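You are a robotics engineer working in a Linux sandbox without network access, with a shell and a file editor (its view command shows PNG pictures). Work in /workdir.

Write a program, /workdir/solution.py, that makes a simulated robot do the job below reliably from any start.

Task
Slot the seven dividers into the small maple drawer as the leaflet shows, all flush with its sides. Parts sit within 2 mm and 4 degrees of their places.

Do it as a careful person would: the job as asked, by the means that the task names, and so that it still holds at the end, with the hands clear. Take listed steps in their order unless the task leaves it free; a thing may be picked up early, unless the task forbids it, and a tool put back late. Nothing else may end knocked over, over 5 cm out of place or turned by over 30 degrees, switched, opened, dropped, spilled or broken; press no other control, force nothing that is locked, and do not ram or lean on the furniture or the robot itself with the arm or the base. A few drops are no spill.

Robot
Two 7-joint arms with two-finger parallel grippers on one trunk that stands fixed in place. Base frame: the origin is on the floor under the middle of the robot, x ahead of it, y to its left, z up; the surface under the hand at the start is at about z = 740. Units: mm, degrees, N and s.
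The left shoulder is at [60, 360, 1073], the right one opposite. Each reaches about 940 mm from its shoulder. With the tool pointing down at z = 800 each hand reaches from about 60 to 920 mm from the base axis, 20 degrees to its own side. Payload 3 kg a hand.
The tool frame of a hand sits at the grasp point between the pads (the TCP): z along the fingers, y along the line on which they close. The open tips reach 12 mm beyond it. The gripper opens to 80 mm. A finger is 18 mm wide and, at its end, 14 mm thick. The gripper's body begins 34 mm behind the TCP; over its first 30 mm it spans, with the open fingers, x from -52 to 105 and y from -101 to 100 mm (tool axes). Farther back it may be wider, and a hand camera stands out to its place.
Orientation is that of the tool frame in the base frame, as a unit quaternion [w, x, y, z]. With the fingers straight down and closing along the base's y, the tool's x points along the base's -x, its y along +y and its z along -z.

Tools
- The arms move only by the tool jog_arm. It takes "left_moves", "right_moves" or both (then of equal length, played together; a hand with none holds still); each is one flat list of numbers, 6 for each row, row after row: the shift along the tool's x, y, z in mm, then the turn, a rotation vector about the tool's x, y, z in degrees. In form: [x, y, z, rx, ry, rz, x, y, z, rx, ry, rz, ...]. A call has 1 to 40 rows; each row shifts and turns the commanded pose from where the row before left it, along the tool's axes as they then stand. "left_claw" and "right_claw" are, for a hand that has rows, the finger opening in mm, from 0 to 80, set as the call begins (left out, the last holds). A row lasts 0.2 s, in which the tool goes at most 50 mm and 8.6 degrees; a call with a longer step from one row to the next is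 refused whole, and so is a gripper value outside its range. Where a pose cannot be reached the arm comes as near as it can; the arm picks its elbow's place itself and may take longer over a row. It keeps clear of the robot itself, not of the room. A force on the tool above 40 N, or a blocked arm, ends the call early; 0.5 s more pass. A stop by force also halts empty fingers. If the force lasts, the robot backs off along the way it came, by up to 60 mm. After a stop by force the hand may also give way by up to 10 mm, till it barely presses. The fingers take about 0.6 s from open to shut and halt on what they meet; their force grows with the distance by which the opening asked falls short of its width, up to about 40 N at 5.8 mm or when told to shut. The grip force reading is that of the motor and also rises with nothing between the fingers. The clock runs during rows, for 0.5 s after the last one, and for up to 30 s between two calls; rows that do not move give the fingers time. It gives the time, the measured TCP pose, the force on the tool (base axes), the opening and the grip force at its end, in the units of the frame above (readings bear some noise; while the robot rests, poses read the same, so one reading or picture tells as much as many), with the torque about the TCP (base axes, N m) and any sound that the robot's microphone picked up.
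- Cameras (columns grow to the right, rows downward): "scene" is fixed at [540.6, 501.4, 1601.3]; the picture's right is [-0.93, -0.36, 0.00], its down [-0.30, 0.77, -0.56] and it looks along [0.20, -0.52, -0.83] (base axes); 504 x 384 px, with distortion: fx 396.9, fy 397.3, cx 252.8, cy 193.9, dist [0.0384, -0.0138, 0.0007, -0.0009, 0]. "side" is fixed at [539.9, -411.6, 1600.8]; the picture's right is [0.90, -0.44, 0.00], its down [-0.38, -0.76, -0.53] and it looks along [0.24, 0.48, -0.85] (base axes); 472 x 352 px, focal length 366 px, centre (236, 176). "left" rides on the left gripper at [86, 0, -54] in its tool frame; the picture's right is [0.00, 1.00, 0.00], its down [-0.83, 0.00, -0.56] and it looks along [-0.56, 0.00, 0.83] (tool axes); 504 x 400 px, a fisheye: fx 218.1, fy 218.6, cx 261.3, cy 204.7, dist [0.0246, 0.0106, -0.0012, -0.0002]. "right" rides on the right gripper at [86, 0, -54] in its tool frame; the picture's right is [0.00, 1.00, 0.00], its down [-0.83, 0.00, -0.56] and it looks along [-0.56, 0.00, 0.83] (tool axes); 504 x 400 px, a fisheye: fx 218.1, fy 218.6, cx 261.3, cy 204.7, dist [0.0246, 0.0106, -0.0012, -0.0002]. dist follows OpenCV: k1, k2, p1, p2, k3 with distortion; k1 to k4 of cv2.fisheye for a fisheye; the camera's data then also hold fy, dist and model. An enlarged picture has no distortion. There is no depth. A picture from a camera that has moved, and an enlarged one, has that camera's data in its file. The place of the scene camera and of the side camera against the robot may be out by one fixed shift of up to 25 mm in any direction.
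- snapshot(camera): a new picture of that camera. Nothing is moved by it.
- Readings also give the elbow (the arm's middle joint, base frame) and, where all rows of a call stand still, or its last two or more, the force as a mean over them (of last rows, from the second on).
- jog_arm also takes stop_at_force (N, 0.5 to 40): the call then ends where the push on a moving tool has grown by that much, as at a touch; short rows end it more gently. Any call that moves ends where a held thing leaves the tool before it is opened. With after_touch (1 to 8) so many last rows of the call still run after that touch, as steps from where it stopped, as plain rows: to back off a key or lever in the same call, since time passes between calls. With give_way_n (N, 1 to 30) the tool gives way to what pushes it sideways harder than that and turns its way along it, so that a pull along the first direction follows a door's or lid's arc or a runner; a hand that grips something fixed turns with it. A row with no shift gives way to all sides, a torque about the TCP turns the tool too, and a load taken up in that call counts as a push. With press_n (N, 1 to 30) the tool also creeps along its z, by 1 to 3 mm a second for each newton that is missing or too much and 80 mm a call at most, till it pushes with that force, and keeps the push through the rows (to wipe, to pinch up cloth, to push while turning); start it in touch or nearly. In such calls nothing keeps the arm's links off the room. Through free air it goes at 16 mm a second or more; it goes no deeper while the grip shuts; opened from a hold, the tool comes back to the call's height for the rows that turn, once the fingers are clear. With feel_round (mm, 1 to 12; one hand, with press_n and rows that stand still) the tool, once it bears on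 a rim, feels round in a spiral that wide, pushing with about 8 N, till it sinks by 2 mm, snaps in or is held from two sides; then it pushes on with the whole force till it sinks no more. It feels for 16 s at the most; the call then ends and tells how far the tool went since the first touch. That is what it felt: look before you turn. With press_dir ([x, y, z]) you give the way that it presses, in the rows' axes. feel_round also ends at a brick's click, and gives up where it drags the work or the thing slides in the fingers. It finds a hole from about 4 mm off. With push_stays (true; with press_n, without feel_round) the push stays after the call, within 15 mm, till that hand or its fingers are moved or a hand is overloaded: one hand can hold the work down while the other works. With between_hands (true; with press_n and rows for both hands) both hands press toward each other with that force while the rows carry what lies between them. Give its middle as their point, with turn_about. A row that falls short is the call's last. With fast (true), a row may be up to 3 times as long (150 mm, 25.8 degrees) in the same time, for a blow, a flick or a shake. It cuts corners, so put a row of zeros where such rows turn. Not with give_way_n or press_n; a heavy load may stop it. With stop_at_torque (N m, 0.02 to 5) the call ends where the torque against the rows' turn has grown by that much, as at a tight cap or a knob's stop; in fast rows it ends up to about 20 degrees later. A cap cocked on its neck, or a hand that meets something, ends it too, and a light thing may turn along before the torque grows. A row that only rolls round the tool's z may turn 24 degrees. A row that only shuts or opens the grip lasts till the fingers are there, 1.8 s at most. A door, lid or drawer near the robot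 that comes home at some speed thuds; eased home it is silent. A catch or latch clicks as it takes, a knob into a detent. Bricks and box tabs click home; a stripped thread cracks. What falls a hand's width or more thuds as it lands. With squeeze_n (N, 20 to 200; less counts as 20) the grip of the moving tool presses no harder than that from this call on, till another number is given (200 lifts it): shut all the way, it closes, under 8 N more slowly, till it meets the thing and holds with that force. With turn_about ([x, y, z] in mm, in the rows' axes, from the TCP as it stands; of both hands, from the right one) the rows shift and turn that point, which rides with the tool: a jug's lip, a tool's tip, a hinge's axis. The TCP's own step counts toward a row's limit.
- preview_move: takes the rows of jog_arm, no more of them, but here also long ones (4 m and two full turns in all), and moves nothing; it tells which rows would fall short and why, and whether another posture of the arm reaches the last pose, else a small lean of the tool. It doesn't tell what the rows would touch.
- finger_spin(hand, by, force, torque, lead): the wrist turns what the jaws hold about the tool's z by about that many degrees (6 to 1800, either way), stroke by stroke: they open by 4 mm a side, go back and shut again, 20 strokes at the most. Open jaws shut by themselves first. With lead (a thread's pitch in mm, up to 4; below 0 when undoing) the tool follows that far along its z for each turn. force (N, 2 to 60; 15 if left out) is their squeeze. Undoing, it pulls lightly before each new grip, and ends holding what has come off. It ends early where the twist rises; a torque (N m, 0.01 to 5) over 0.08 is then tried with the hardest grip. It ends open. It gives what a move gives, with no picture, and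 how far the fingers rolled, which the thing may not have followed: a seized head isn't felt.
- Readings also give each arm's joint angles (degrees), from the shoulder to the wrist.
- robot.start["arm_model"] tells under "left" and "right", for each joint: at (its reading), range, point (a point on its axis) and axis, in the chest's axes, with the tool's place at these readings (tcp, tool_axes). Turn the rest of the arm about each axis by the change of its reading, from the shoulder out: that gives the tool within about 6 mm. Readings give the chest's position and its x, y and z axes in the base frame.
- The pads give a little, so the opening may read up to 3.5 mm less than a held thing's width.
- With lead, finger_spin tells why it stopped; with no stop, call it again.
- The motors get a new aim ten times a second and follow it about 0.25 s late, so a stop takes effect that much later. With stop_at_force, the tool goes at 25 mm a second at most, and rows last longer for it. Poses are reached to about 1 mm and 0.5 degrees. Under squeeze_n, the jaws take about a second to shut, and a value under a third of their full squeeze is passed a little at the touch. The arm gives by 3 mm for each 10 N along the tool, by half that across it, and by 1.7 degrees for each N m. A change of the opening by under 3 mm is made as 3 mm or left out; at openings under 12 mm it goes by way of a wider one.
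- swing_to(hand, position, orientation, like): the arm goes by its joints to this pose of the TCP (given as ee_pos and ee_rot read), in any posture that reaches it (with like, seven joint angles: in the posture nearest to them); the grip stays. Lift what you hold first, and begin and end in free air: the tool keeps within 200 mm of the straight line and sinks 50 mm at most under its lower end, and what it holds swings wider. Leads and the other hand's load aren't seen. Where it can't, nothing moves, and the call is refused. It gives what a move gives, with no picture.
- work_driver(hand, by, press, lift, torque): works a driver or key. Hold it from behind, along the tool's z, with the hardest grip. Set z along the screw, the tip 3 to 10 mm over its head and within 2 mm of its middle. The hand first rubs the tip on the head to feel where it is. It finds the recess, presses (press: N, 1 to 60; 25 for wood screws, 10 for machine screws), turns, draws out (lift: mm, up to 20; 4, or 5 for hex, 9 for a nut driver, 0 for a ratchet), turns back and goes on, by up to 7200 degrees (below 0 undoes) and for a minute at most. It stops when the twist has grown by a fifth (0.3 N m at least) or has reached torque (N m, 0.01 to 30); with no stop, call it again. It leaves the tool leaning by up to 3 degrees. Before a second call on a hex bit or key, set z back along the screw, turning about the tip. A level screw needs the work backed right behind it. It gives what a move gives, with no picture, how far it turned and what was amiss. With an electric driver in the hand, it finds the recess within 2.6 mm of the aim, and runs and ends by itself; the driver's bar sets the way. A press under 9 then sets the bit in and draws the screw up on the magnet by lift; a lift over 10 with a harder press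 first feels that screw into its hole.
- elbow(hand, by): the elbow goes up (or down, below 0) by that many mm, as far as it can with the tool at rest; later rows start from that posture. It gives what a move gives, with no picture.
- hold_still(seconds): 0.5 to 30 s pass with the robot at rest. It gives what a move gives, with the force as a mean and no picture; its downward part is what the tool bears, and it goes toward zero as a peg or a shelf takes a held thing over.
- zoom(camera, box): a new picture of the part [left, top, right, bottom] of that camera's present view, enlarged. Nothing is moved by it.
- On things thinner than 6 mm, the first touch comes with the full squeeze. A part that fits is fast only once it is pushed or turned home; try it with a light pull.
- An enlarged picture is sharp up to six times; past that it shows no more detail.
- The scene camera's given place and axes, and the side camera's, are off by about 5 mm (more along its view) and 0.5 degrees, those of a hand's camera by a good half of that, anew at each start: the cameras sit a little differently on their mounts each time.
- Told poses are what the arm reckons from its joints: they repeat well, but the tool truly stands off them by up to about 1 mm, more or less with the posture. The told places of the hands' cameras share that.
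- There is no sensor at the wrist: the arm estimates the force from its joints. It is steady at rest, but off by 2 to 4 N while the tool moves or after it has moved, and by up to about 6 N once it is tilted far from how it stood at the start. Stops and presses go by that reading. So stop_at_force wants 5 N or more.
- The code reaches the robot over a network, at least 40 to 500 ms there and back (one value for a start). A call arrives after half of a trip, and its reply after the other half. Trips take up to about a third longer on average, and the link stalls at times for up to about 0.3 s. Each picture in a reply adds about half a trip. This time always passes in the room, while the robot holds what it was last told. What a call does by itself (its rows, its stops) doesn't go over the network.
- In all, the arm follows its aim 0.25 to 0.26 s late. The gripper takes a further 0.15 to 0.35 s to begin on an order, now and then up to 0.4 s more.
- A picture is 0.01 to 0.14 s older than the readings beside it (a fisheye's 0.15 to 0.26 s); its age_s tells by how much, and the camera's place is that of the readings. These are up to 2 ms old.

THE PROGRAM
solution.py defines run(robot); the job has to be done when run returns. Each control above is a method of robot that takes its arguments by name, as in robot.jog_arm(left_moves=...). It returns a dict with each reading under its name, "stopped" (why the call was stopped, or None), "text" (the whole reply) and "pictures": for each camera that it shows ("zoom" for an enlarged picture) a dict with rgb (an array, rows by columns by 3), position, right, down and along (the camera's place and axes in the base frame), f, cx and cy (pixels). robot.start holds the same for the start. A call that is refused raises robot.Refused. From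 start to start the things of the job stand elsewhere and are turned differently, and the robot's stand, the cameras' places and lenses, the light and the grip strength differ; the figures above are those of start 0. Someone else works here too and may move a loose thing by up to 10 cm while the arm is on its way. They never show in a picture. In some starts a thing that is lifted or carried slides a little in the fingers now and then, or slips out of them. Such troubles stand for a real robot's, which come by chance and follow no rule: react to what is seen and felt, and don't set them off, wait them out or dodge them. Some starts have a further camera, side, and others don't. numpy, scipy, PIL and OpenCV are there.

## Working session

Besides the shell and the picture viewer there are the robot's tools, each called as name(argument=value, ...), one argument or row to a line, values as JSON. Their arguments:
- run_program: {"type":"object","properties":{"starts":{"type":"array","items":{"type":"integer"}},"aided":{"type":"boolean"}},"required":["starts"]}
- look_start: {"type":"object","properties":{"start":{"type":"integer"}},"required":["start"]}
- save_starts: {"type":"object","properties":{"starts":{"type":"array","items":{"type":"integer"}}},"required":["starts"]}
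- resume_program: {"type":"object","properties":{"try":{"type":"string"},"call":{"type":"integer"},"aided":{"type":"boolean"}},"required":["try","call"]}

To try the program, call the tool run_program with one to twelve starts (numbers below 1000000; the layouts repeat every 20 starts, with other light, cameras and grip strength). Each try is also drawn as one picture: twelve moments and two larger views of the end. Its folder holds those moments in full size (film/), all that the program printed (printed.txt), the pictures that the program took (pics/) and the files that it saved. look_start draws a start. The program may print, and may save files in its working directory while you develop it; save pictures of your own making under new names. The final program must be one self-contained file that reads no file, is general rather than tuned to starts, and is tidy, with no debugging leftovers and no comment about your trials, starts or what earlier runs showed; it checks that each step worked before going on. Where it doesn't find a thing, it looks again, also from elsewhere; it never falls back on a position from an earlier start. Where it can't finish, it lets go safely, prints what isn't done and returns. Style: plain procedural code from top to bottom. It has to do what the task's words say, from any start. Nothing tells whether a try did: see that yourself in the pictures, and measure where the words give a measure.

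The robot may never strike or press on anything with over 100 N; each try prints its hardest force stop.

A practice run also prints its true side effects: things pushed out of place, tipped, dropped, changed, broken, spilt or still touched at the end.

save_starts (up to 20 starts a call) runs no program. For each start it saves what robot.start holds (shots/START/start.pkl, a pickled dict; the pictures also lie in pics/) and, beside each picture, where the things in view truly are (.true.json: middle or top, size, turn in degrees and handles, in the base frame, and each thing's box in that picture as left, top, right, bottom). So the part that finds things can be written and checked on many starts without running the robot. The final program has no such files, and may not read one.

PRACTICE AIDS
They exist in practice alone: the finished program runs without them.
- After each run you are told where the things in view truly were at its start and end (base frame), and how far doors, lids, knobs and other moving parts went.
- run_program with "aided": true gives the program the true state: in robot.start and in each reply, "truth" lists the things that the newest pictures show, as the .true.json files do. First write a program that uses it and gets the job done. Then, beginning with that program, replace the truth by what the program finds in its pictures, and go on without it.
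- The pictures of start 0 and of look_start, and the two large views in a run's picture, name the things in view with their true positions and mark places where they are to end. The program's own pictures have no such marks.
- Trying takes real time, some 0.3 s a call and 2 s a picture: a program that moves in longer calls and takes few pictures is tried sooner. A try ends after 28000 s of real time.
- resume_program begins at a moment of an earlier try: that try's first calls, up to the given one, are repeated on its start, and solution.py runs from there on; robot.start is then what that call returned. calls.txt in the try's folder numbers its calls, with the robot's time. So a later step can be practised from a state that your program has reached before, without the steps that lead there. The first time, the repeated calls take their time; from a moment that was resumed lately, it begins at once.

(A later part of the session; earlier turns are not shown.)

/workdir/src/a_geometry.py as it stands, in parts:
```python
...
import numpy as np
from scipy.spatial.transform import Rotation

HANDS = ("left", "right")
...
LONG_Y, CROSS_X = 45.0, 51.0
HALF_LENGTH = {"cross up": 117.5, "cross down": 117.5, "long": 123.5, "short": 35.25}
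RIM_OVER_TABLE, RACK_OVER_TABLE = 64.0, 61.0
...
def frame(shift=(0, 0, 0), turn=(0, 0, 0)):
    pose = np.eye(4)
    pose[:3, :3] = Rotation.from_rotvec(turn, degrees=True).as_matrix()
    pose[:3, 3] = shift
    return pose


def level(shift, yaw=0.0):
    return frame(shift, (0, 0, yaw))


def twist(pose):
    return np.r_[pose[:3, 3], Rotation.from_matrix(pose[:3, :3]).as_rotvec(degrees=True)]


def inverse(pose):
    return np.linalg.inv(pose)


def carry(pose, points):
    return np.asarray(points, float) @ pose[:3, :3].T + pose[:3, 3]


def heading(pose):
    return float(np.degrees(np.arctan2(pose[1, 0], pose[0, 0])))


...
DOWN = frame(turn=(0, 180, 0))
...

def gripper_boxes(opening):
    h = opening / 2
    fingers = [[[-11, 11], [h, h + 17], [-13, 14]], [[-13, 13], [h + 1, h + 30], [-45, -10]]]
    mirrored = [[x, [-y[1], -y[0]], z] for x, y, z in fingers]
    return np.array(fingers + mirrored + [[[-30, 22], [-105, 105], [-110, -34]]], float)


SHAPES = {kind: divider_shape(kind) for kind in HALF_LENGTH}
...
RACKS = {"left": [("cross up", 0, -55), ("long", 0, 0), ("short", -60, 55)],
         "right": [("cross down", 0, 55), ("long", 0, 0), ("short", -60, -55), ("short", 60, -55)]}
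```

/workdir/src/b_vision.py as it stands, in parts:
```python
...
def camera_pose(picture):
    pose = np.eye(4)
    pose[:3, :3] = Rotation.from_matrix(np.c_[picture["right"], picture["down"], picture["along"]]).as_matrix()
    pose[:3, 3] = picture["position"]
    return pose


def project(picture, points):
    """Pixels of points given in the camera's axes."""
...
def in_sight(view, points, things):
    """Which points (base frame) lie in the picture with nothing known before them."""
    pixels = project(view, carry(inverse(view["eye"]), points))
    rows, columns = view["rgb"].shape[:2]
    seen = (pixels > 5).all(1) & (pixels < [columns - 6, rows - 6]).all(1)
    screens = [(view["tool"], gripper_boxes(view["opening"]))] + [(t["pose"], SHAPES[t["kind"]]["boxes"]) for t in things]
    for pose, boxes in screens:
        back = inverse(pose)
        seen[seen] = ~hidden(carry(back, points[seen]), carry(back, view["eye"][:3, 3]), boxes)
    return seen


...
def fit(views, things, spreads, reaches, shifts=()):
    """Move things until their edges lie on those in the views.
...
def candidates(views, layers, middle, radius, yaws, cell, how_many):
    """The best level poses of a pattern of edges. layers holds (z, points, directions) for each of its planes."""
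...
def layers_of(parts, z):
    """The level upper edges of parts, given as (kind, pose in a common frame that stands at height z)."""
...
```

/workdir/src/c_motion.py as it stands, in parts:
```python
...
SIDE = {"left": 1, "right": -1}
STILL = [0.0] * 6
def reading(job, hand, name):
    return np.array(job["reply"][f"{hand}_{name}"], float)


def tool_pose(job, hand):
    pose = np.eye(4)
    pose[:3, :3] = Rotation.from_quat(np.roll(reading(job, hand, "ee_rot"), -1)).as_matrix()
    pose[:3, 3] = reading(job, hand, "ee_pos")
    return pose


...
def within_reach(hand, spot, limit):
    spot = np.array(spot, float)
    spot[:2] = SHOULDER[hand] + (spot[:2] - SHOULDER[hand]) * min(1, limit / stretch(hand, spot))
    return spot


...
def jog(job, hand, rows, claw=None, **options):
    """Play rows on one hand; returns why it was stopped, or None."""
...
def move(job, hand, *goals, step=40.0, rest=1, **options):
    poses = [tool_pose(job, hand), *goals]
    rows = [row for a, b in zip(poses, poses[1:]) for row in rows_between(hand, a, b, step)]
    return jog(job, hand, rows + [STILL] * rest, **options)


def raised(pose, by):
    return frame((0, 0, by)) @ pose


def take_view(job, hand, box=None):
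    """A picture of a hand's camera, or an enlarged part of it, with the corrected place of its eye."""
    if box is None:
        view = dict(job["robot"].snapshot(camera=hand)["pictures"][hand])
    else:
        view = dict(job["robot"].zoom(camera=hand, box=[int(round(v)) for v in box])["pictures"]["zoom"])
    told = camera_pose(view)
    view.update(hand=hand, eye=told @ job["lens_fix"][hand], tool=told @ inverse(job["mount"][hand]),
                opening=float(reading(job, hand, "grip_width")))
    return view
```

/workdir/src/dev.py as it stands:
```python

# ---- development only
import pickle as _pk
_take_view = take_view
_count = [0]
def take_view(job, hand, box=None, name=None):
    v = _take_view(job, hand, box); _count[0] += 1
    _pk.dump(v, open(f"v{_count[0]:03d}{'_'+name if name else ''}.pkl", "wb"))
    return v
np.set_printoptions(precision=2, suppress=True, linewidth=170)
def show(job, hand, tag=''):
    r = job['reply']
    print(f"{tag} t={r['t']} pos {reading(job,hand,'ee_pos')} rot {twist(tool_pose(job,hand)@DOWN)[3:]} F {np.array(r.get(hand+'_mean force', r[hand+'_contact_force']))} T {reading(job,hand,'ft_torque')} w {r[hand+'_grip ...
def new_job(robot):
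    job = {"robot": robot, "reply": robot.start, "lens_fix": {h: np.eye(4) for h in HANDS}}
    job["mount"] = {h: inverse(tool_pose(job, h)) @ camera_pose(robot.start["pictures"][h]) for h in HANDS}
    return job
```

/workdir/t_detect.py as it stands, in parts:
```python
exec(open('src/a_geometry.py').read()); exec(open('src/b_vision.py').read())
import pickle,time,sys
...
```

```bash
cd /workdir; d=runs/005_start19; head -45 $d/printed.txt | cut -c1-200; ls $d | tr '\n' ' '; cat > vm.py <<'EOF'
import sys,cv2,pickle,glob,numpy as np
# vm.py out cols scale dir n n n ...
out=sys.argv[1]; cols=int(sys.argv[2]); sc=float(sys.argv[3]); d=sys.argv[4]; ims=[]
for n in sys.argv[5:]:
    f=glob.glob(f'{d}/v{int(n):03d}*.pkl')[0]; im=pickle.load(open(f,'rb'))['rgb'][:,:,::-1]
    im=cv2.resize(im,None,fx=sc,fy=sc,interpolation=cv2.INTER_CUBIC if sc>=1 else cv2.INTER_AREA)
    cv2.putText(im,f.split('/')[-1][:-4],(4,14),0,0.45,(0,0,255),1); ims.append(im)
H=max(i.shape[0] for i in ims); W=max(i.shape[1] for i in ims)
ims=[np.pad(i,((0,H-i.shape[0]),(0,W-i.shape[1]),(0,0))) for i in ims]
while len(ims)%cols: ims.append(np.zeros_like(ims[0]))
cv2.imwrite(out,np.vstack([np.hstack(ims[r:r+cols]) for r in range(0,len(ims),cols)]))
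EOF
python3 vm.py tmp/a.png 4 0.9 $d 7 13 14 16 17 18 19 20 21 22 23 24
```

```text
cal t=5.6 pos [ 624.4 -129.6 1000.5] rot [ 0. -0.  0.] F [0.31 0.67 0.02] T [ 0.   -0.05 -0.17] w 80.0 g 0.1 stop None
cal t=9.3 pos [ 624.2 -130.6  929.9] rot [-0.25 -0.   79.86] F [0.62 3.56 3.41] T [-0.29 -0.14  0.07] w 80.0 g 0.0 stop None
cal t=13.2 pos [ 584.7 -131.4  930.2] rot [  0.16  -0.16 160.42] F [ 0.89  2.04 -0.88] T [-0.34  0.12 -0.13] w 80.0 g 0.0 stop None
cal t=21.1 pos [ 624.3 -130.7  929.6] rot [  0.12  -0.12 -80.34] F [-0.79  2.95  1.21] T [-0.24 -0.12 -0.21] w 80.0 g 0.1 stop None
cal t=25.6 pos [ 584.8 -130.7  930.9] rot [  0.23 -24.71  -0.  ] F [1.04 2.82 1.27] T [-0.47 -0.01 -0.29] w 80.0 g 0.1 stop None
cal t=28.5 pos [ 604.2 -130.6  929.3] rot [-0.12 19.81 -0.35] F [-0.79  2.9   2.72] T [-0.39 -0.19 -0.21] w 80.0 g 0.1 stop None
[[ 0.56  0.86 -1.53  0.06  0.    0.42]
 [ 0.89  1.39 -0.68  0.42 -0.04  0.22]
 [-0.04  1.15 -0.86  0.73 -0.12  0.01]
 [ 0.35  0.08 -0.86 -0.31 -0.1  -0.07]
 [ 0.2   0.15 -0.98  0.07 -0.08 -0.05]
 [-0.27  0.18 -0.67  0.28 -0.01 -0.03]
 [ 0.11  0.37 -0.67  0.09 -0.03 -0.07]
 [ 0.36 -0.07 -1.01  0.05  0.07 -0.35]
 [ 0.27 -0.28 -0.69 -0.35 -0.09  0.  ]
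 [ 0.32  0.13 -0.09 -0.01  0.01 -0.  ]
 [-0.07 -0.1  -0.15 -0.01 -0.   -0.  ]
 [-0.06  0.15 -0.01 -0.01 -0.01 -0.01]
 [ 0.04 -0.04  0.12 -0.01  0.    0.  ]
 [-0.3   0.06  0.11 -0.01 -0.01  0.  ]
 [ 0.07 -0.19  0.02  0.03  0.    0.01]] [np.float64(0.86), np.float64(0.72), np.float64(0.74), np.float64(0.74), np.float64(0.76), np.float64(0.68), np.float64(0.77), np.float64(0.81)] [625.04  -9.75 
cal t=35.6 pos [ 624.2  109.3 1000. ] rot [ 0. -0.  0.] F [ 0.25  0.64 -0.23] T [0.01 0.23 0.08] w 80.0 g 0.1 stop None
cal t=39.4 pos [624.4 109.  930. ] rot [ -0.     0.12 -79.86] F [ 0.62  0.45 -0.45] T [-0.01  0.15  0.01] w 80.0 g 0.0 stop None
cal t=43.3 pos [584.7 109.8 929.6] rot [   0.33   -0.16 -160.08] F [0.23 0.33 0.75] T [ 0.05  0.1  -0.05] w 80.0 g 0.0 stop None
cal t=51.2 pos [624.1 109.5 930. ] rot [ 0.    0.37 79.61] F [ 0.71  1.5  -0.86] T [-0.2   0.15  0.06] w 80.0 g 0.0 stop None
cal t=55.7 pos [585.  109.2 929.6] rot [  0.23 -24.96  -0.  ] F [-1.86  2.28 -0.86] T [-0.07 -0.1   0.03] w 80.0 g 0.1 stop None
cal t=58.6 pos [604.1 110.1 930.4] rot [-0.   19.92 -0.12] F [-2.2  -1.25 -0.06] T [ 0.03 -0.25  0.15] w 80.0 g 0.2 stop None
[[ 0.2   0.27 -0.73 -0.45  0.08  0.62]
 [ 0.24 -0.87 -1.2   1.26  0.31  0.47]
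 [ 0.58 -0.78  0.23  0.59  0.05  0.46]
 [ 2.8  -0.75  0.04 -1.81  0.03  0.53]
 [ 1.14  0.33  0.9  -1.14  0.08  0.56]
 [-1.65 -1.71  1.67 -1.    0.01  0.65]
 [ 3.31  0.56 -0.6  -0.01 -0.01 -0.13]
 [ 3.41 -0.59 -0.62 -0.45  0.02  0.17]
 [-1.42  0.09  0.46 -0.11  0.39 -0.18]
 [ 0.    0.19 -0.54 -0.01 -0.    0.  ]
 [-0.08 -0.38 -0.03  0.05 -0.02  0.02]
 [ 0.13 -0.06  0.28 -0.02  0.01  0.03]
 [-0.01 -0.01 -0.16  0.01  0.   -0.03]
 [-0.21  0.22  0.03 -0.04 -0.03 -0.  ]
 [ 0.17  0.06  0.43  0.01  0.05 -0.02]] [np.float64(0.33), np.float64(0.39), np.float64(0.4), np.float64(0.48), np.float64(0.48), np.float64(0.33), np.float64(0.22), np.float64(0.44)] [625.23  -9.48 8
above t=67.4 pos [573.6 201.6 852.6] rot [ 0.23 -0.23 -6.19] F [ 0.95  1.34 -0.64] T [-0.13  0.06 -0.02] w 35.8 g 0.0 stop None
part [ 0.1  -0.08  0.81 -0.   -0.05 -0.16] 0.34 [0.46 0.09 0.62 0.61 0.19 0.09]
at t=70.3 pos [572.2 201.5 794.3] rot [-0.11  0.23 -6.65] F [ 0.4  0.5 -0.6] T [-0.1   0.13  0.03] w 35.8 g 0.1 stop None
calls.txt film film.png pics printed.txt solution.py state.pkl v001_calright.pkl v002_calright.pkl v003_calright.pkl v004_calright.pkl v005_calright.pkl v006_calright.pkl v007_calleft.pkl v008_calleft.pkl v009_calleft.pkl v010_calleft.pkl v011_calleft.pkl v012_calleft.pkl v013_above.pkl v014_abovez.pkl v015_at.pkl v016_shut.pkl v017_held.pkl v018_heldz.pkl v019_heldz2.pkl v020_hover.pkl v021_hoverz.pkl v022_hoverz2.pkl v023_obs.pkl v024_obsz.pkl v025_obsz.pkl v026_obsz.pkl v027_low.pkl 
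```

View /workdir/tmp/a.png

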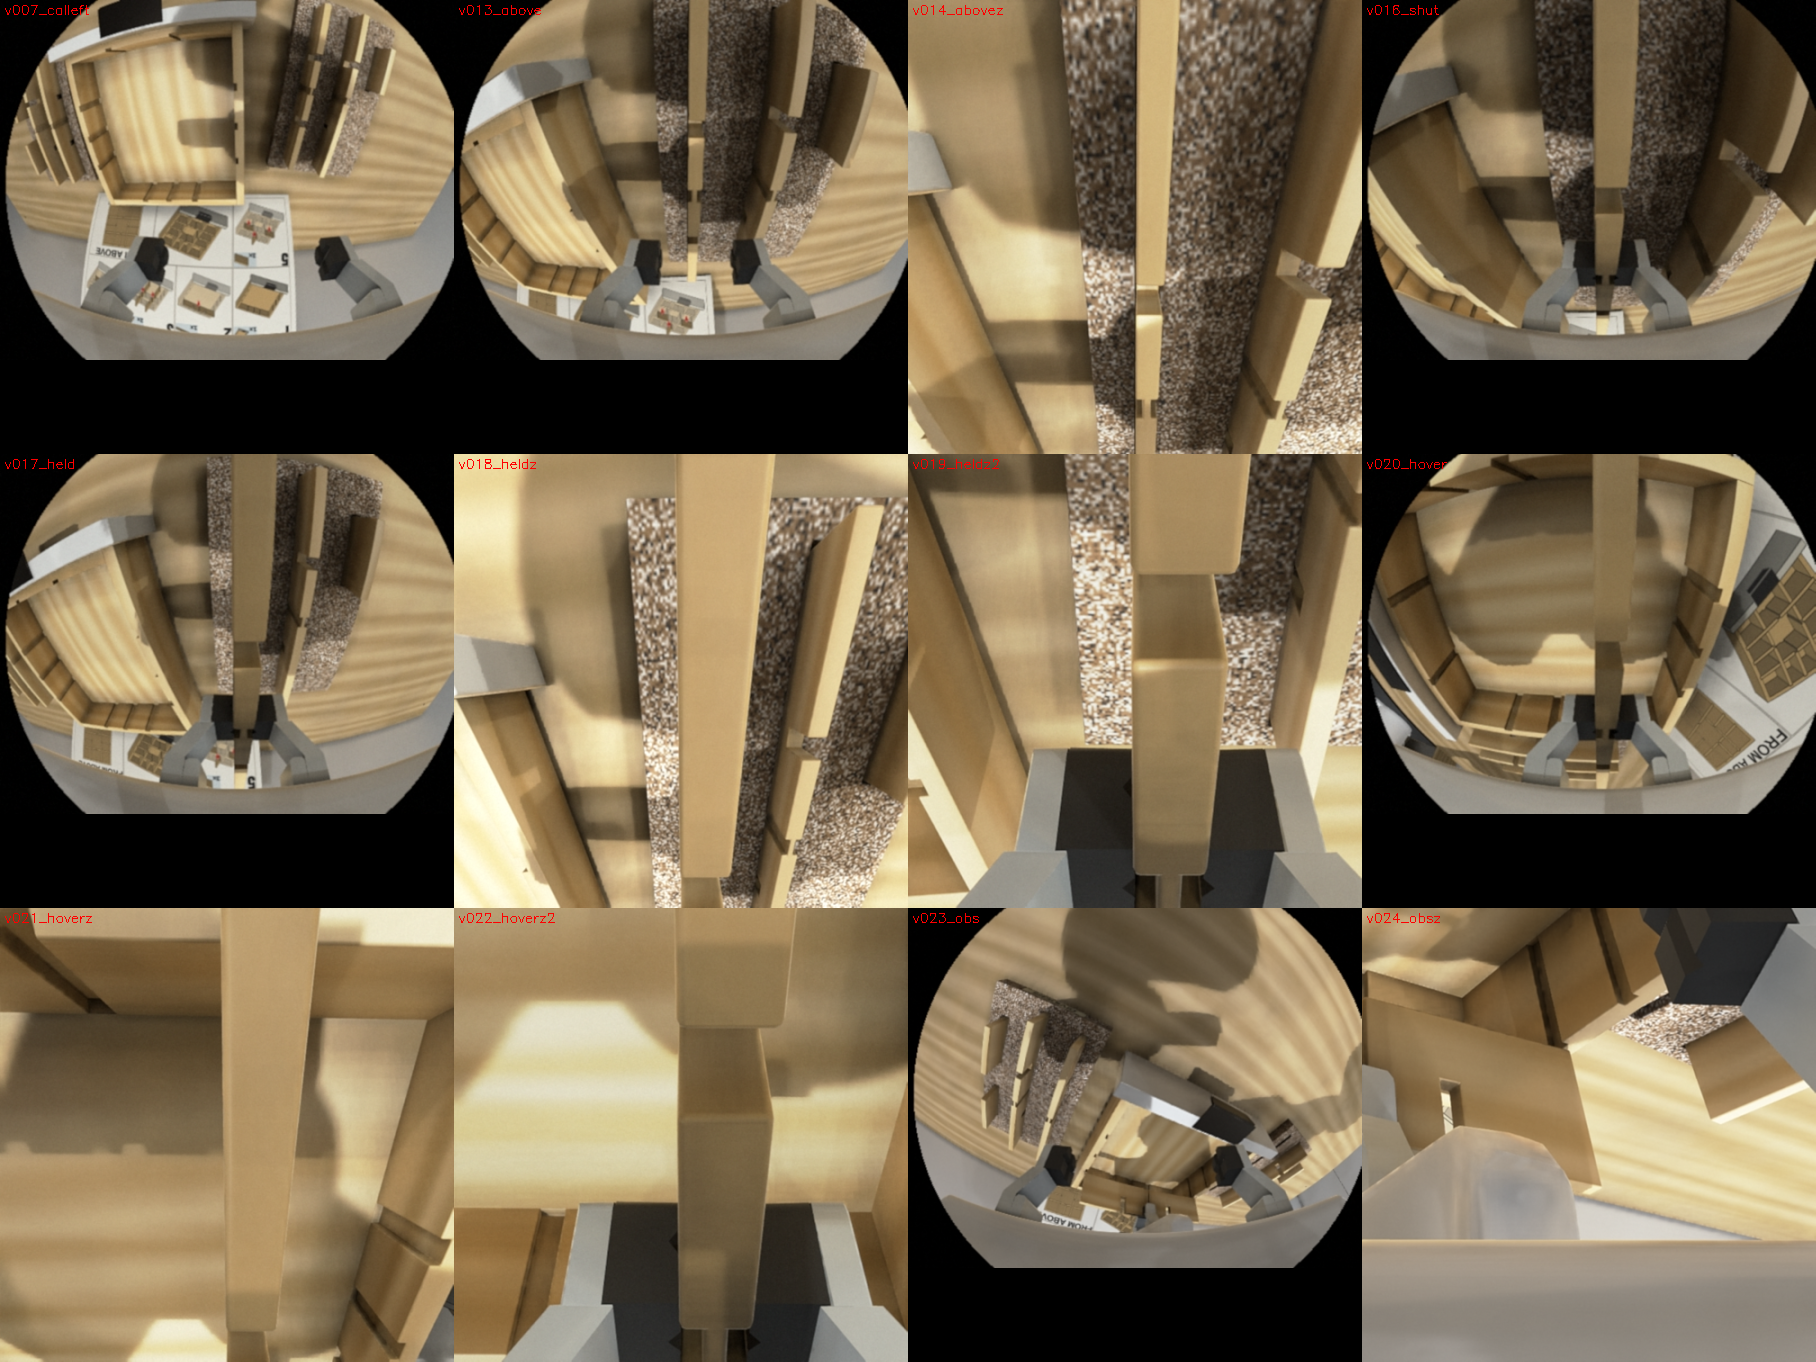

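```bash
cd /workdir; cat > off.py <<'EOF'
for _f in ('a_geometry','b_vision','c_motion'): exec(open(f'/workdir/src/{_f}.py').read())
import pickle,glob,time,sys
np.set_printoptions(precision=2,suppress=True,linewidth=170)
def load(d,n): 
    v=pickle.load(open(glob.glob(f'{d}/v{n:03d}*.pkl')[0],'rb')); v.pop('smooth',None); return v
def overlay(v,things,sc=2):
    im=cv2.resize(v['rgb'][:,:,::-1],None,fx=sc,fy=sc,interpolation=cv2.INTER_CUBIC)
    for t in things:
        P=carry(t['pose'],SHAPES[t['kind']]['points']); P=P[in_sight(v,P,things)]
        for u in project(v,carry(inverse(v['eye']),P)): cv2.circle(im,tuple((((u+.5)*sc-.5)*16).astype(int)),14,(255,0,0) if t['kind']=='drawer' else (0,0,255),-1,cv2.LINE_AA,4)
    return im
def sheet(ims,cols,out='/workdir/tmp/a.png'):
    H=max(i.shape[0] for i in ims); W=max(i.shape[1] for i in ims)
    ims=[np.pad(i,((0,H-i.shape[0]),(0,W-i.shape[1]),(0,0))) for i in ims]
    while len(ims)%cols: ims.append(np.zeros_like(ims[0]))
    cv2.imwrite(out,np.vstack([np.hstack(ims[r:r+cols]) for r in range(0,len(ims),cols)]))
EOF
cat > t_cal.py <<'EOF'
from off import *
from scipy.optimize import least_squares
d='runs/005_start19'; things,_,mount=pickle.load(open(d+'/state.pkl','rb'))
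fixes={}
for h,ns in (('right',range(1,7)),('left',range(7,13))):
    V=[load(d,n) for n in ns]; rel=[]
    for v in V:
        v['eye']=camera_pose(v); best=None
        for x,y,yaw in candidates([v],layers_of([('drawer',np.eye(4))],804),(625,-10),20,np.arange(-2,5,1.),1.5,3):
            t={'kind':'drawer','pose':level((x,y,804),yaw)}
            fit([v],[t],[[5,5,5,.7,.7,2]],[5,4,3,2,1.5,1])
            if best is None or t['match']>best['match']: best=t
        print(twist(best['pose']),round(best['match'],2),best['seen'],best['doubt']); rel.append(best)
    P=np.array([[a,b,0] for a in(-120,120) for b in(-120,120)],float)
    def res(x):
        F=frame(x[:3],x[3:6]); D=frame(x[6:9],x[9:])
        return np.r_[np.concatenate([(carry(v['eye']@F@inverse(v['eye'])@t['pose'],P)-carry(D,P)).ravel() for v,t in zip(V,rel)]),x[:3]/8,x[3:6]/.8]
    s=least_squares(res,np.r_[np.zeros(6),twist(rel[0]['pose'])]); print(h,s.x,np.abs(s.fun).max())
    F=frame(s.x[:3],s.x[3:6]); D={'kind':'drawer','pose':frame(s.x[6:9],s.x[9:])}
    for v in V: v['eye']=v['eye']@F
    tot=fit(V,[D],[[5,5,3,.2,.2,2]],[2,2,1.5,1,1,1],[(V,[3,3,3,.3,.3,.3])]+[([v],[.2,.2,.2,.03,.03,.03]) for v in V])
    fixes[h]=F@frame(tot[1,:3],tot[1,3:]); print(tot,twist(fixes[h]),twist(D['pose']),D['match'])
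pickle.dump((fixes,D),open('tmp/fix19.pkl','wb'))
def get(n):
    v=load(d,n); v['eye']=camera_pose(v)@fixes[v['hand']]; return v
ims=[]
for ns in ([16],[17],[18,19],[17,18,19],[20],[21,22],[20,21,22],[27]):
    V=[get(n) for n in ns]; tool=V[0]['tool']; t={'kind':'cross up','pose':tool@DOWN@frame((0,0,8))}
    fit(V,[t],[[3,1,3,.3,2,1]],[3,2,1.5,1,.7,.5])
    print(ns,twist(inverse(tool@DOWN)@t['pose']),t['doubt'],round(t['match'],2),t['seen'])
    if ns[0]>=20:
        dd=dict(D); fit(V,[dd,t],[[2,2,1,.2,.2,1]],[2,1.5,1,1]); print('    drawer',twist(dd['pose']),dd['doubt'],round(dd['match'],2),dd['seen'])
        print('    rel',twist(inverse(dd['pose']@level((CROSS_X,0,0),-90))@t['pose']))
        if len(ns)==3: ims+=[overlay(v,[dd,t],1.4) for v in V]; keep=(dd,t,V)
dd,t,V=keep; O=[get(n) for n in (23,24,25,26)]
fit(V+O,[dd,t],[[2,2,1,.2,.2,1],[3,1,3,2,2,1]],[2,1.5,1,1,.7,.5],[(O,[1,1,1,.2,.2,.2])])
print('with observer',twist(inverse(V[0]['tool']@DOWN)@t['pose']),t['doubt'],twist(inverse(dd['pose']@level((CROSS_X,0,0),-90))@t['pose']))
ims+=[overlay(v,[dd,t],1.4) for v in O[1:]]; sheet(ims,3)
EOF
python3 t_cal.py
```

```text
[624.   -10.07 801.58   0.17   0.43   1.47] 0.85 1076 [0.06 0.06 0.13 0.07 0.07 0.03]
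[624.58 -10.35 800.97  -0.39   0.08   1.38] 0.83 999 [0.11 0.07 0.08 0.04 0.07 0.04]
[628.66 -10.4  803.08  -0.63  -0.11   1.27] 0.53 1020 [0.16 0.07 0.12 0.05 0.08 0.05]
[624.67  -9.23 802.42   0.41  -0.11   1.54] 0.85 724 [0.12 0.07 0.1  0.08 0.07 0.03]
[622.73  -9.49 802.09  -0.06   0.17   1.38] 0.72 685 [0.23 0.06 0.15 0.06 0.08 0.04]
[624.45  -9.74 801.66   0.2    0.27   1.47] 0.87 946 [0.06 0.05 0.1  0.06 0.06 0.02]
right [ -0.11  -1.17   2.49  -0.34   0.08  -0.17 625.14  -9.72 799.86  -0.05  -0.02   1.6 ] 2.469116825100855
[[-0.11 -0.06  1.81  0.11  0.02 -0.19]
 [ 0.31  0.37 -2.47 -0.03 -0.16  0.18]
 [ 0.27  0.02 -0.02 -0.01  0.02  0.01]
 [-0.06 -0.04  0.04 -0.01  0.   -0.01]
 [-0.01  0.18 -0.26 -0.    0.01 -0.02]
 [ 0.01  0.01  0.1  -0.   -0.01  0.01]
 [-0.29 -0.08 -0.01  0.   -0.01 -0.01]
 [ 0.09 -0.08  0.13  0.02 -0.01  0.01]] [ 0.2  -0.81  0.02 -0.37 -0.08  0.01] [625.03  -9.78 801.67   0.06   0.     1.41] 0.8529304029304029
[617.52  -5.98 807.2    0.16   0.15   1.48] 0.8 1077 [0.07 0.06 0.12 0.07 0.07 0.03]
[627.02  -3.28 807.19   0.29  -0.38   1.59] 0.81 995 [0.12 0.07 0.08 0.04 0.08 0.04]
[628.54 -13.03 802.65   0.2    0.6    1.37] 0.4 1023 [0.18 0.06 0.18 0.07 0.13 0.04]
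[619.07 -15.53 807.89  -0.18   0.25   1.44] 0.61 734 [0.17 0.07 0.27 0.14 0.1  0.03]
[617.07  -6.44 804.39   0.1    0.25   1.48] 0.85 628 [0.13 0.05 0.15 0.06 0.07 0.04]
[619.71  -6.44 808.86   0.16  -0.02   1.48] 0.84 978 [0.07 0.06 0.1  0.05 0.07 0.03]
left [ -5.31   2.66   5.45  -0.05   0.35  -0.01 623.77 -10.33 803.38   0.22   0.1    1.68] 4.6476604948020395
[[ 0.58 -0.01  0.04 -0.24 -0.2  -0.23]
 [ 2.01 -0.8   1.64 -0.23 -0.54 -0.07]
 [-0.06  0.14 -0.05 -0.01 -0.   -0.01]
 [ 0.06  0.01  0.03 -0.    0.    0.01]
 [-0.12 -0.01  0.11 -0.   -0.02 -0.01]
 [ 0.02 -0.16  0.    0.01 -0.01  0.01]
 [ 0.01  0.02 -0.02 -0.01  0.02 -0.01]
 [ 0.1   0.   -0.06  0.01 -0.    0.01]] [-3.3   1.86  7.07 -0.28 -0.19 -0.08] [624.35 -10.33 803.42  -0.02  -0.1    1.45] 0.8206219918548686
[16] [-0.97 -0.62  7.68 -0.02 -0.46 -0.07] [0.37 0.06 0.29 0.28 0.23 0.06] 0.99 78
[17] [-0.71 -0.6   7.36 -0.01 -0.53 -0.12] [0.44 0.06 0.35 0.29 0.27 0.08] 0.96 79
[18, 19] [-0.52 -0.34  7.14 -0.01 -0.08  0.09] [0.33 0.1  0.72 0.29 0.74 0.11] 0.98 60
[17, 18, 19] [-0.68 -0.53  7.38 -0.04 -0.49 -0.07] [0.26 0.05 0.22 0.26 0.19 0.06] 0.96 142
[20] [-0.38 -0.59  7.52  0.01 -0.43 -0.05] [0.68 0.06 0.35 0.29 0.28 0.06] 0.88 80
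    drawer [624.29 -10.18 803.5   -0.03  -0.05   1.45] [0.08 0.05 0.06 0.04 0.04 0.02] 0.87 769
    rel [-1.02  1.48 58.38  0.08 -0.61  0.74]
[21, 22] [-0.45 -0.4   7.34  0.03 -0.39  0.05] [0.33 0.1  0.79 0.28 0.8  0.11] 1.0 62
    drawer [624.49 -10.17 803.77  -0.18  -0.11   1.5 ] [0.1  0.07 0.15 0.08 0.1  0.03] 0.95 234
    rel [-0.88  1.54 57.98  0.04 -0.42  0.79]
[20, 21, 22] [-0.47 -0.51  7.51  0.05 -0.49 -0.04] [0.28 0.05 0.23 0.27 0.19 0.05] 0.9 144
    drawer [624.42 -10.16 803.55  -0.08  -0.07   1.48] [0.06 0.04 0.05 0.04 0.04 0.02] 0.88 1003
    rel [-1.    1.44 58.31  0.11 -0.62  0.71]
[27] [-0.59 -0.57  7.51  0.02 -0.22 -0.02] [0.46 0.06 0.36 0.29 0.27 0.07] 0.91 77
    drawer [624.45 -10.08 803.6    0.01  -0.07   1.45] [0.08 0.05 0.06 0.04 0.04 0.02] 0.87 751
    rel [-0.76  1.33 54.57  0.22 -0.31  0.74]
with observer [-0.78 -0.56  7.51  0.9  -0.17 -0.02] [0.1  0.05 0.09 0.15 0.06 0.05] [-1.37  1.29 58.36  0.99 -0.32  0.73]
```

View /workdir/tmp/a.png

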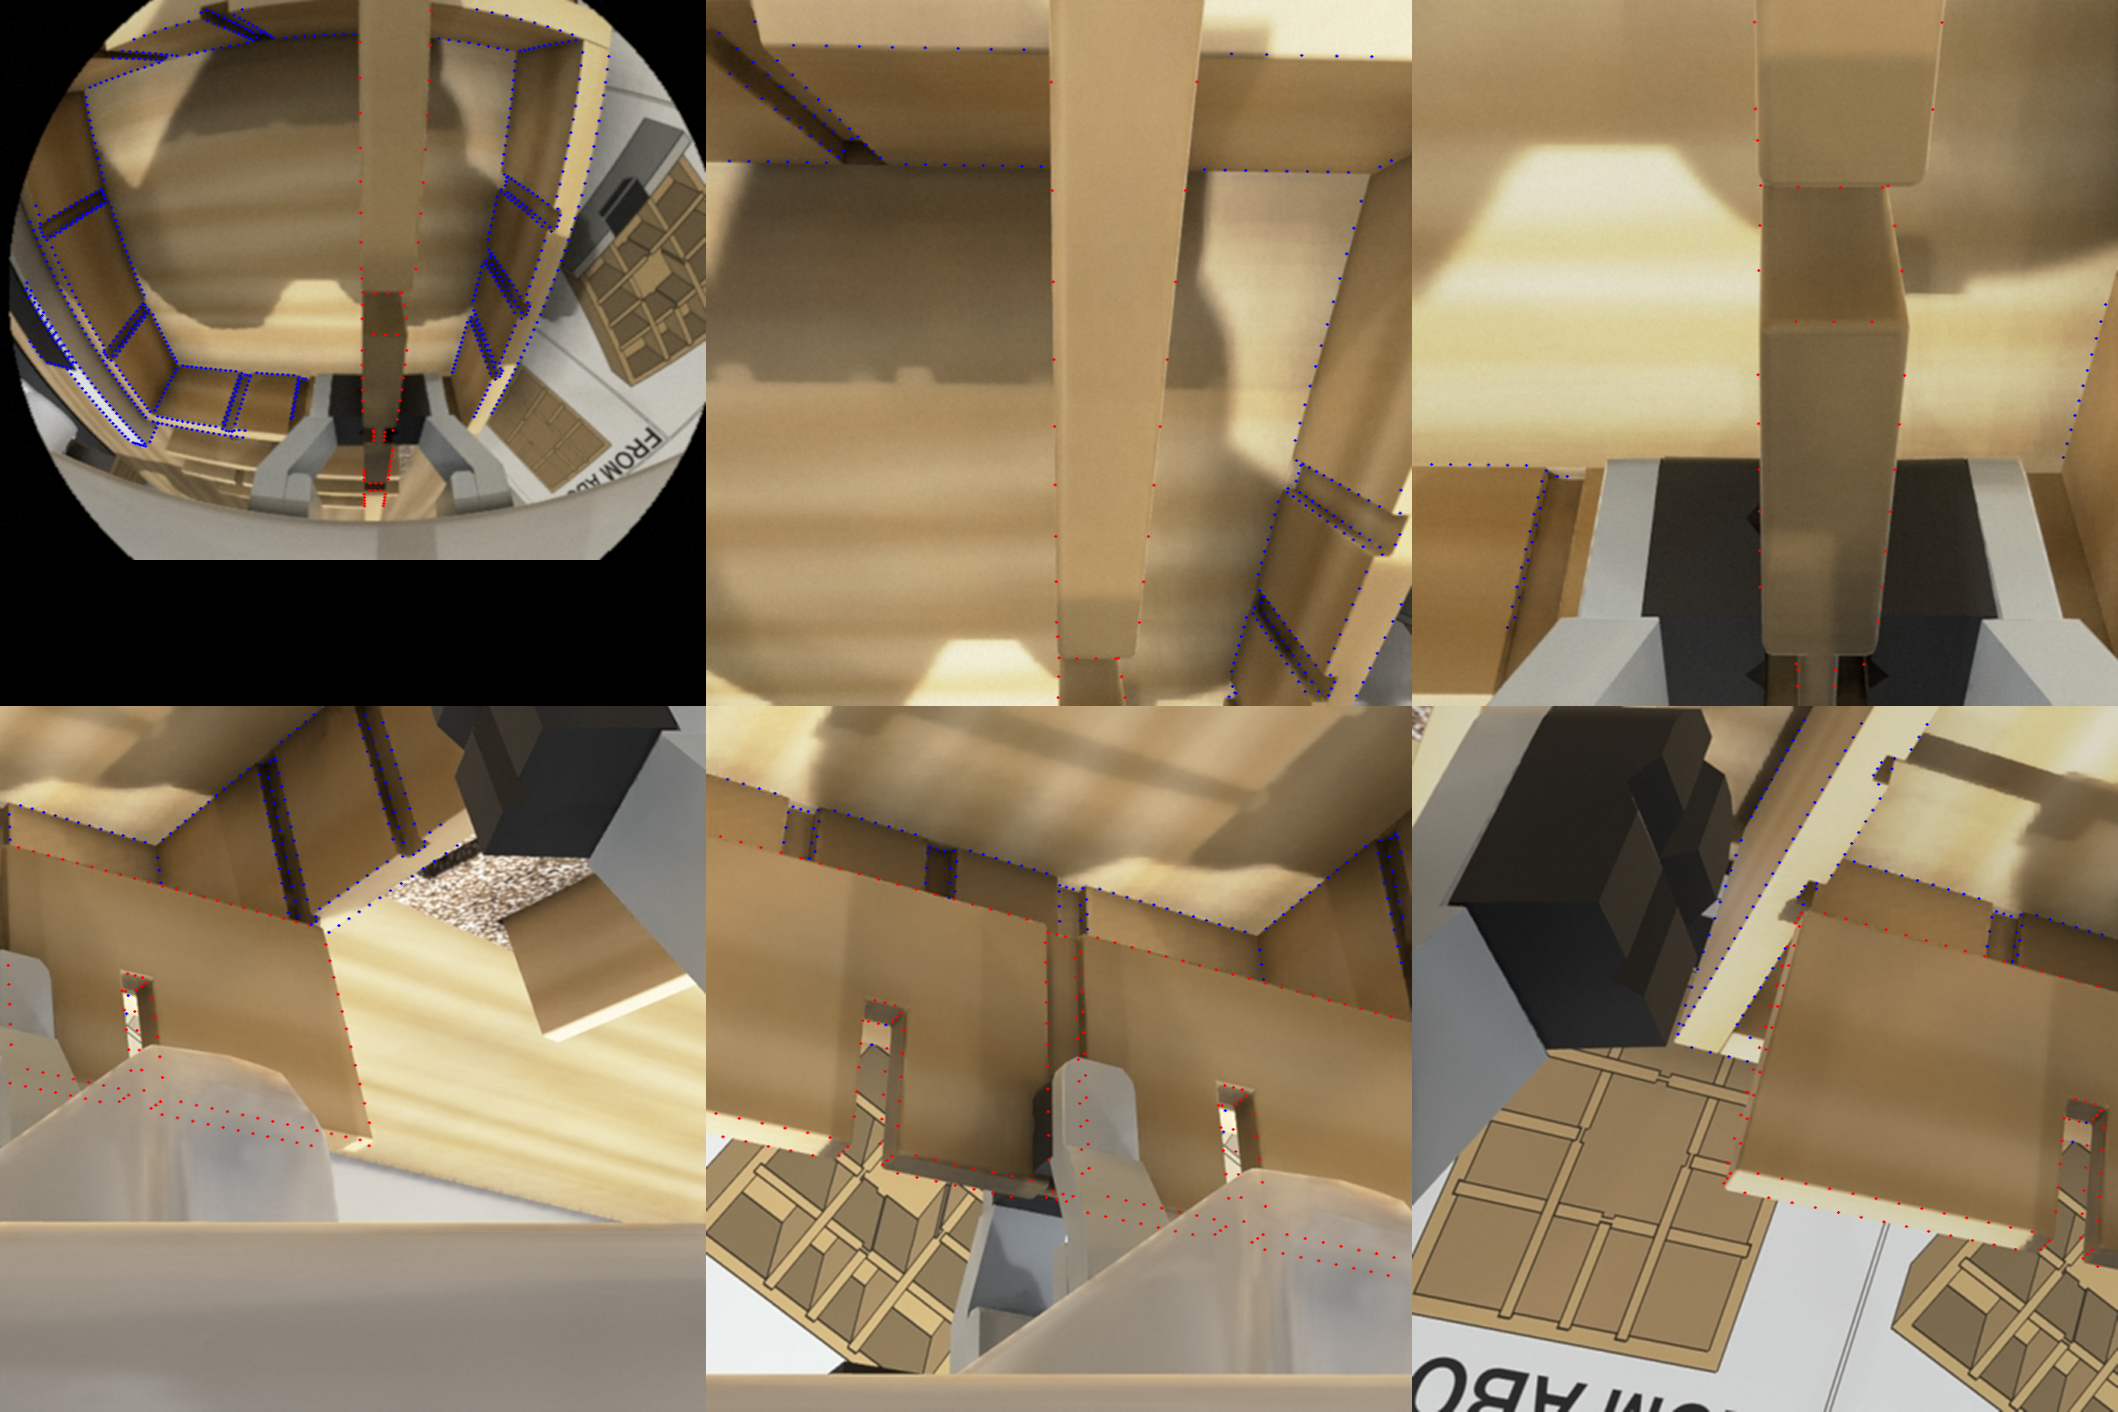

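```bash
cd /workdir; python3 - <<'EOF'
import re
s=open('src/b_vision.py').read()
s=s.replace('''screens = [(view["tool"], gripper_boxes(view["opening"]))] + [''','''screens = view["grippers"] + [''')
open('src/b_vision.py','w').write(s)
s=open('src/c_motion.py').read()
s=s.replace('''    view.update(hand=hand, eye=told @ job["lens_fix"][hand], tool=told @ inverse(job["mount"][hand]),
                opening=float(reading(job, hand, "grip_width")))
    return view
''','''    view.update(hand=hand, eye=told @ job["lens_fix"][hand], tool=told @ inverse(job["mount"][hand]),
                grippers=[(tool_pose(job, h), gripper_boxes(reading(job, h, "grip_width"), h != hand)) for h in HANDS])
    return view


def close_up(job, view, spots, margin):
    """An enlarged picture of the part of a view that holds the given spots."""
    pixels = project(view, carry(inverse(view["eye"]), spots))
    size = np.array(view["rgb"].shape[1::-1])
    pixels = np.clip(pixels, 0, size)
    half = min(np.ptp(pixels, axis=0).max() / 2 + margin, 130)
    middle = np.clip((pixels.min(0) + pixels.max(0)) / 2, half, size - half)
    return take_view(job, view["hand"], np.r_[middle - half, middle + half])
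''')
open('src/c_motion.py','w').write(s)
s=open('src/a_geometry.py').read()
s=s.replace('''def gripper_boxes(opening):
    h = opening / 2''','''def gripper_boxes(opening, whole):
    h = opening / 2''').replace('''    return np.array(fingers + mirrored + [[[-30, 22], [-105, 105], [-110, -34]]], float)''','''    body = [[[-30, 22], [-105, 105], [-110, -34]]]
    if whole:
        body += [[[60, 108], [-22, 22], [-90, -32]], [[-60, 108], [-60, 60], [-320, -70]]]
    return np.array(fingers + mirrored + body, float)''')
open('src/a_geometry.py','w').write(s)
EOF
cat > src/d_find.py <<'EOF'

# ---------------------------------------------------------------- finding the things

LOOSE = [6, 6, 6, 0.6, 0.6, 2]
RESTING = [2, 2, 1.5, 0.15, 0.15, 0.7]
STANDING = [1.5, 1.5, 1.0, 1.0, 0.15, 0.7]
JITTER = [0.25, 0.25, 0.25, 0.04, 0.04, 0.04]
WIDE, FINE = [5, 4, 3, 2, 1.5, 1], [2.5, 2, 1.5, 1, 0.8, 0.8]


def search_drawer(view, middle, radius, yaws, heights):
    """The drawer in one view, with no trust in the place of the camera."""
    tries = []
    for z in heights:
        for x, y, yaw in candidates([view], layers_of([("drawer", np.eye(4))], z), middle, radius, yaws, 3 if radius > 50 else 2, 3):
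            tries.append({"kind": "drawer", "pose": level((x, y, z), yaw)})
            fit([view], tries[-1:], [LOOSE], WIDE)
    return max(tries, key=lambda t: t["match"] * min(1, t["seen"] / 500))


def park(job, hand):
    here = tool_pose(job, hand)
    away = level((430, 470 * SIDE[hand], job["table"] + 270)) @ DOWN
    move(job, hand, raised(here, max(0, job["table"] + 190 - here[2, 3])), away, step=48, rest=0)


def survey_pose(job, hand):
    return level((600, 200 * SIDE[hand], job["table"] + 300)) @ DOWN


def calibrate(job, hand):
    """Find where the hand's camera truly sits by looking at the drawer from several sides."""
    side, rim = SIDE[hand], job["table"] + RIM_OVER_TABLE
    move(job, hand, survey_pose(job, hand), rest=2)
    views = [take_view(job, hand)]
    sightings = [search_drawer(views[0], (700, 50), 330, np.arange(-180, 180, 2.5), [rim])]
    middle, yaw = sightings[0]["pose"][:3, 3], heading(sightings[0]["pose"])
    for turn, tilt, x, y, z in ((0, -30, -90, 40, 120), (0, 22, -20, 60, 150), (-75, 0, -20, 90, 140), (75, 0, -20, 20, 140)):
        spot = within_reach(hand, middle + (x, y * side, z), 730)
        move(job, hand, level(spot, turn * side) @ frame(turn=(0, tilt, 0)) @ DOWN, rest=2)
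        views.append(take_view(job, hand))
        sightings.append(search_drawer(views[-1], middle, 22, yaw + np.array([-1, 0, 1]), middle[2] + np.array([-4, 4])))
    print([(round(s["match"], 2), s["seen"]) for s in sightings])
    pairs = [(v, s) for v, s in zip(views, sightings) if s["match"] > 0.6]
    corners = np.array(list(itertools.product((-120, 120), (-120, 120), (0,))), float)

    def misfit(x):
        fix, drawer = frame(x[:3], x[3:6]), sightings[0]["pose"] @ frame(x[6:9], x[9:])
        gaps = [carry(v["eye"] @ fix @ inverse(v["eye"]) @ s["pose"], corners) - carry(drawer, corners) for v, s in pairs]
        return np.r_[np.ravel(gaps), x[:6] / [5, 5, 10, 0.5, 0.5, 0.5]]

    x = least_squares(misfit, np.zeros(12), loss="soft_l1", f_scale=0.5).x
    drawer = {"kind": "drawer", "pose": sightings[0]["pose"] @ frame(x[6:9], x[9:])}
    for view in views:
        view["eye"] = view["eye"] @ frame(x[:3], x[3:6])
    tot = fit(views, [drawer], [[3, 3, 3, 0.3, 0.3, 1]], FINE, [(views, [3, 3, 3, 0.2, 0.2, 0.2])] + [([v], JITTER) for v in views])
    job["lens_fix"][hand] = frame(x[:3], x[3:6]) @ frame(tot[1, :3], tot[1, 3:])
    print(hand, "fix", x[:6], twist(job["lens_fix"][hand]), "drawer", twist(drawer["pose"]), drawer["match"], abs(tot[2:]).max(0))
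    job["drawer"] = drawer
    return views


def search_rack(job, side, views):
    parts = [("board", np.eye(4))] + [(kind, level((x, y, 0))) for kind, x, y in RACKS[side]]
    z = job["drawer"]["pose"][2, 3] - RIM_OVER_TABLE + RACK_OVER_TABLE
    middle = job["drawer"]["pose"][:2, 3] + (0, 300 * SIDE[side])
    tries = []
    for x, y, yaw in candidates(views, layers_of(parts, z), middle, 220, np.arange(-40, 41, 2.0), 2.5, 3):
        things = [{"kind": kind, "pose": level((x, y, z), yaw) @ pose, "rack": side} for kind, pose in parts]
        fit([dict(v) for v in views], things + [job["drawer"]], [STANDING] * len(parts), WIDE[2:])
        tries.append(things)
    best = max(tries, key=lambda things: np.mean([t["match"] for t in things]))
    print(side, [(t["kind"], twist(t["pose"])[[0, 1, 2, 5]], round(t["match"], 2)) for t in best])
    return best

EOF
sed -i 's/^from scipy.spatial.transform import Rotation/from scipy.optimize import least_squares\nfrom scipy.spatial.transform import Rotation/' src/a_geometry.py
cat > src/x2.py <<'EOF'
DEPTH=6
def hang(pose): return level(pose[:3,3],heading(pose))
def gaps(place,part):
    rel=inverse(place)@part['pose']; L=HALF_LENGTH[part['kind']]
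    e=carry(rel,[[-L,0,-55],[L,0,-55]]); return f"x {e[:,0].mean():.2f} y {e[0,1]:.2f} {e[1,1]:.2f} z {e[0,2]:.2f} {e[1,2]:.2f} roll {twist(rel)[3]:.2f}"
def settle(job,h,goal):
    now=tool_pose(job,h); a=raised(goal,2.5)
    jog(job,h,[twist(inverse(now)@a).tolist(),STILL,twist(inverse(a)@goal).tolist(),STILL,STILL])
def run(robot):
    job=new_job(robot); job['table']=740
    park(job,'right'); racks={}
    for h in HANDS:
        views=calibrate(job,h); racks[h]=search_rack(job,h,views[:1]); park(job,h)
    things=[job['drawer']]+racks['left']+racks['right']; drawer=job['drawer']; L,R=racks['left'],racks['right']
    placed=[]
    for h,part,(px,py,pyaw),flip in (('left',L[1],(51,0,-90),0),('left',L[2],(0,45,0),0),('right',R[2],(0,-45,0),0),('right',R[1],(-51,0,90),0),('left',L[3],(0,82.25,-90),0),('right',R[3],(0,-82.25,90),0),('right',R[4],(88.25,0,0),0)):
        o='left' if h=='right' else 'right'; print('=====',h,part['kind']); others=[t for t in things if t is not part]; HL=HALF_LENGTH[part['kind']]
        grip=hang(part['pose'])@frame((0,0,-DEPTH))@DOWN
        move(job,h,raised(grip,120),raised(grip,59),claw=36,rest=2)
        v=take_view(job,h,name='above'); z=close_up(job,v,carry(part['pose'],[[-min(HL,100),0,0],[HL,0,0]]),10)
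        old=part['pose']; fit([v,z],[part]+others,[STANDING],FINE); print('pre',twist(inverse(old)@part['pose']),round(part['match'],2),part['doubt'])
        grip=hang(part['pose'])@frame((0,0,-DEPTH))@DOWN
        move(job,h,raised(grip,10),grip,step=20); settle(job,h,grip)
        jog(job,h,[STILL],claw=0); jog(job,h,[STILL]*2)
        v=take_view(job,h,name='shut'); inhand=inverse(v['tool']@DOWN)@part['pose']; print('expected in hand',twist(inhand),job['reply'][h+'_grip_width'],job['reply'][h+'_grip_force'])
        e=twist(inhand); e[[1,3,5]]=0; inhand=frame(e[:3],e[3:])
        move(job,h,raised(tool_pose(job,h),25),step=8,rest=0)
        place=drawer['pose']@level((px,py,0),pyaw); goal=raised(place,58)@inverse(inhand)@DOWN
        move(job,h,raised(tool_pose(job,h),85),raised(goal,45),goal,rest=2)
        c=drawer['pose'][:3,3]; az=35*SIDE[h]
        move(job,o,level(c+(0,0,0),az)@frame((-255,0,110))@frame(turn=(0,-32,0))@DOWN,rest=2); show(job,o,'obs')
        for it in range(4):
            v=take_view(job,h,name='hover'); part['pose']=v['tool']@DOWN@inhand
            V=[v,take_view(job,h,[165,5,355,195]),take_view(job,h,[175,170,345,340])] if it==0 else [v]
            sp=[[3,1,3,.05,2,.5]] if it==0 else [[.01]*6]
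            fit(V,[part,drawer]+placed+[t for t in others if t is not drawer and not any(t is p for p in placed)],sp+[RESTING]+[[1,1,1,.5,.2,.4]]*len(placed),FINE)
            place=drawer['pose']@level((px,py,0),pyaw)
            if it==0:
                print('free in hand',twist(inverse(v['tool']@DOWN)@part['pose']),round(part['match'],2),part['doubt'])
                ov=take_view(job,o,name='obs'); O=[ov]+[close_up(job,ov,carry(place,[[s*HL,0,0],[s*HL,0,55]]),18) for s in ((-1,1) if HL>50 else (0,))]
                p2,d2=dict(part),dict(drawer); V2=[dict(x) for x in V]
                fit(V2+O,[p2,d2]+placed,[[3,1,3,2,2,.5],RESTING],[3,2.5]+FINE,[(O,[2,2,2,.3,.3,.3])])
                print('obs  in hand',twist(inverse(v['tool']@DOWN)@p2['pose']),round(p2['match'],2),p2['doubt'],'|',gaps(d2['pose']@level((px,py,0),pyaw),p2))
                part['pose']=place@inverse(d2['pose']@level((px,py,0),pyaw))@p2['pose']
                inhand=inverse(v['tool']@DOWN)@part['pose']
            print('  gaps',gaps(place,part),'drawer',twist(drawer['pose']),round(drawer['match'],2))
            rel=inverse(place)@part['pose']; e=carry(rel,[[-HL,0,-55],[HL,0,-55]])
            if abs(e[:,1]).max()<.17 and abs(e[:,0].mean())<.25: break
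            if it<3:
                goal=raised(place,57.5)@inverse(part['pose'])@v['tool']; settle(job,h,goal@inverse(v['tool'])@tool_pose(job,h))
        park(job,o)
        z0=tool_pose(job,h)[2,3]; show(job,h,'start')
        def down(d,n=1,side=0,along=0): return [[along/n,side/n,d/n,0,0,0]]*n
        jog(job,h,down(e[:,2].mean()+3,4)+[STILL]*2); show(job,h,'probe'); sunk=z0-tool_pose(job,h)[2,3]-e[:,2].mean(); print('sunk',sunk)
        if sunk<2.3:
            jog(job,h,[STILL]*3,press_n=10,feel_round=3); show(job,h,'feel'); print(job['reply']['text'].split('\n')[0][:300],{k:v for k,v in job['reply'].items() if 'feel' in k or 'felt' in k})
        for k in range(4):
            left=tool_pose(job,h)[2,3]-(z0-e[:,2].mean()-55)
            if left<1: break
            jog(job,h,down(left+1,int(left/2.5)+1),stop_at_force=8); jog(job,h,[STILL]*2); show(job,h,f'go {left:.1f}')
            left=tool_pose(job,h)[2,3]-(z0-e[:,2].mean()-55)
            if left>2:
                jog(job,h,[STILL]*3,press_n=10,feel_round=3); show(job,h,'feel'); print({k:v for k,v in job['reply'].items() if not k.startswith(('left_','right_','chest')) and k not in('text','truth')})
        print('left',tool_pose(job,h)[2,3]-(z0-e[:,2].mean()-55))
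        jog(job,h,[STILL],claw=24); move(job,h,raised(tool_pose(job,h),70),rest=2)
        v=take_view(job,h,name='after'); part['pose']=place.copy(); placed.append(part)
        fit([v],[drawer]+placed,[RESTING]+[[1,1,2,.5,.5,.4]]*len(placed),FINE)
        print('after',gaps(drawer['pose']@level((px,py,0),pyaw),part),round(part['match'],2),twist(drawer['pose']))
        park(job,h)
EOF
cat src/a_geometry.py src/b_vision.py src/c_motion.py src/d_find.py src/dev.py src/x2.py > solution.py
```

```text
(no output)
```

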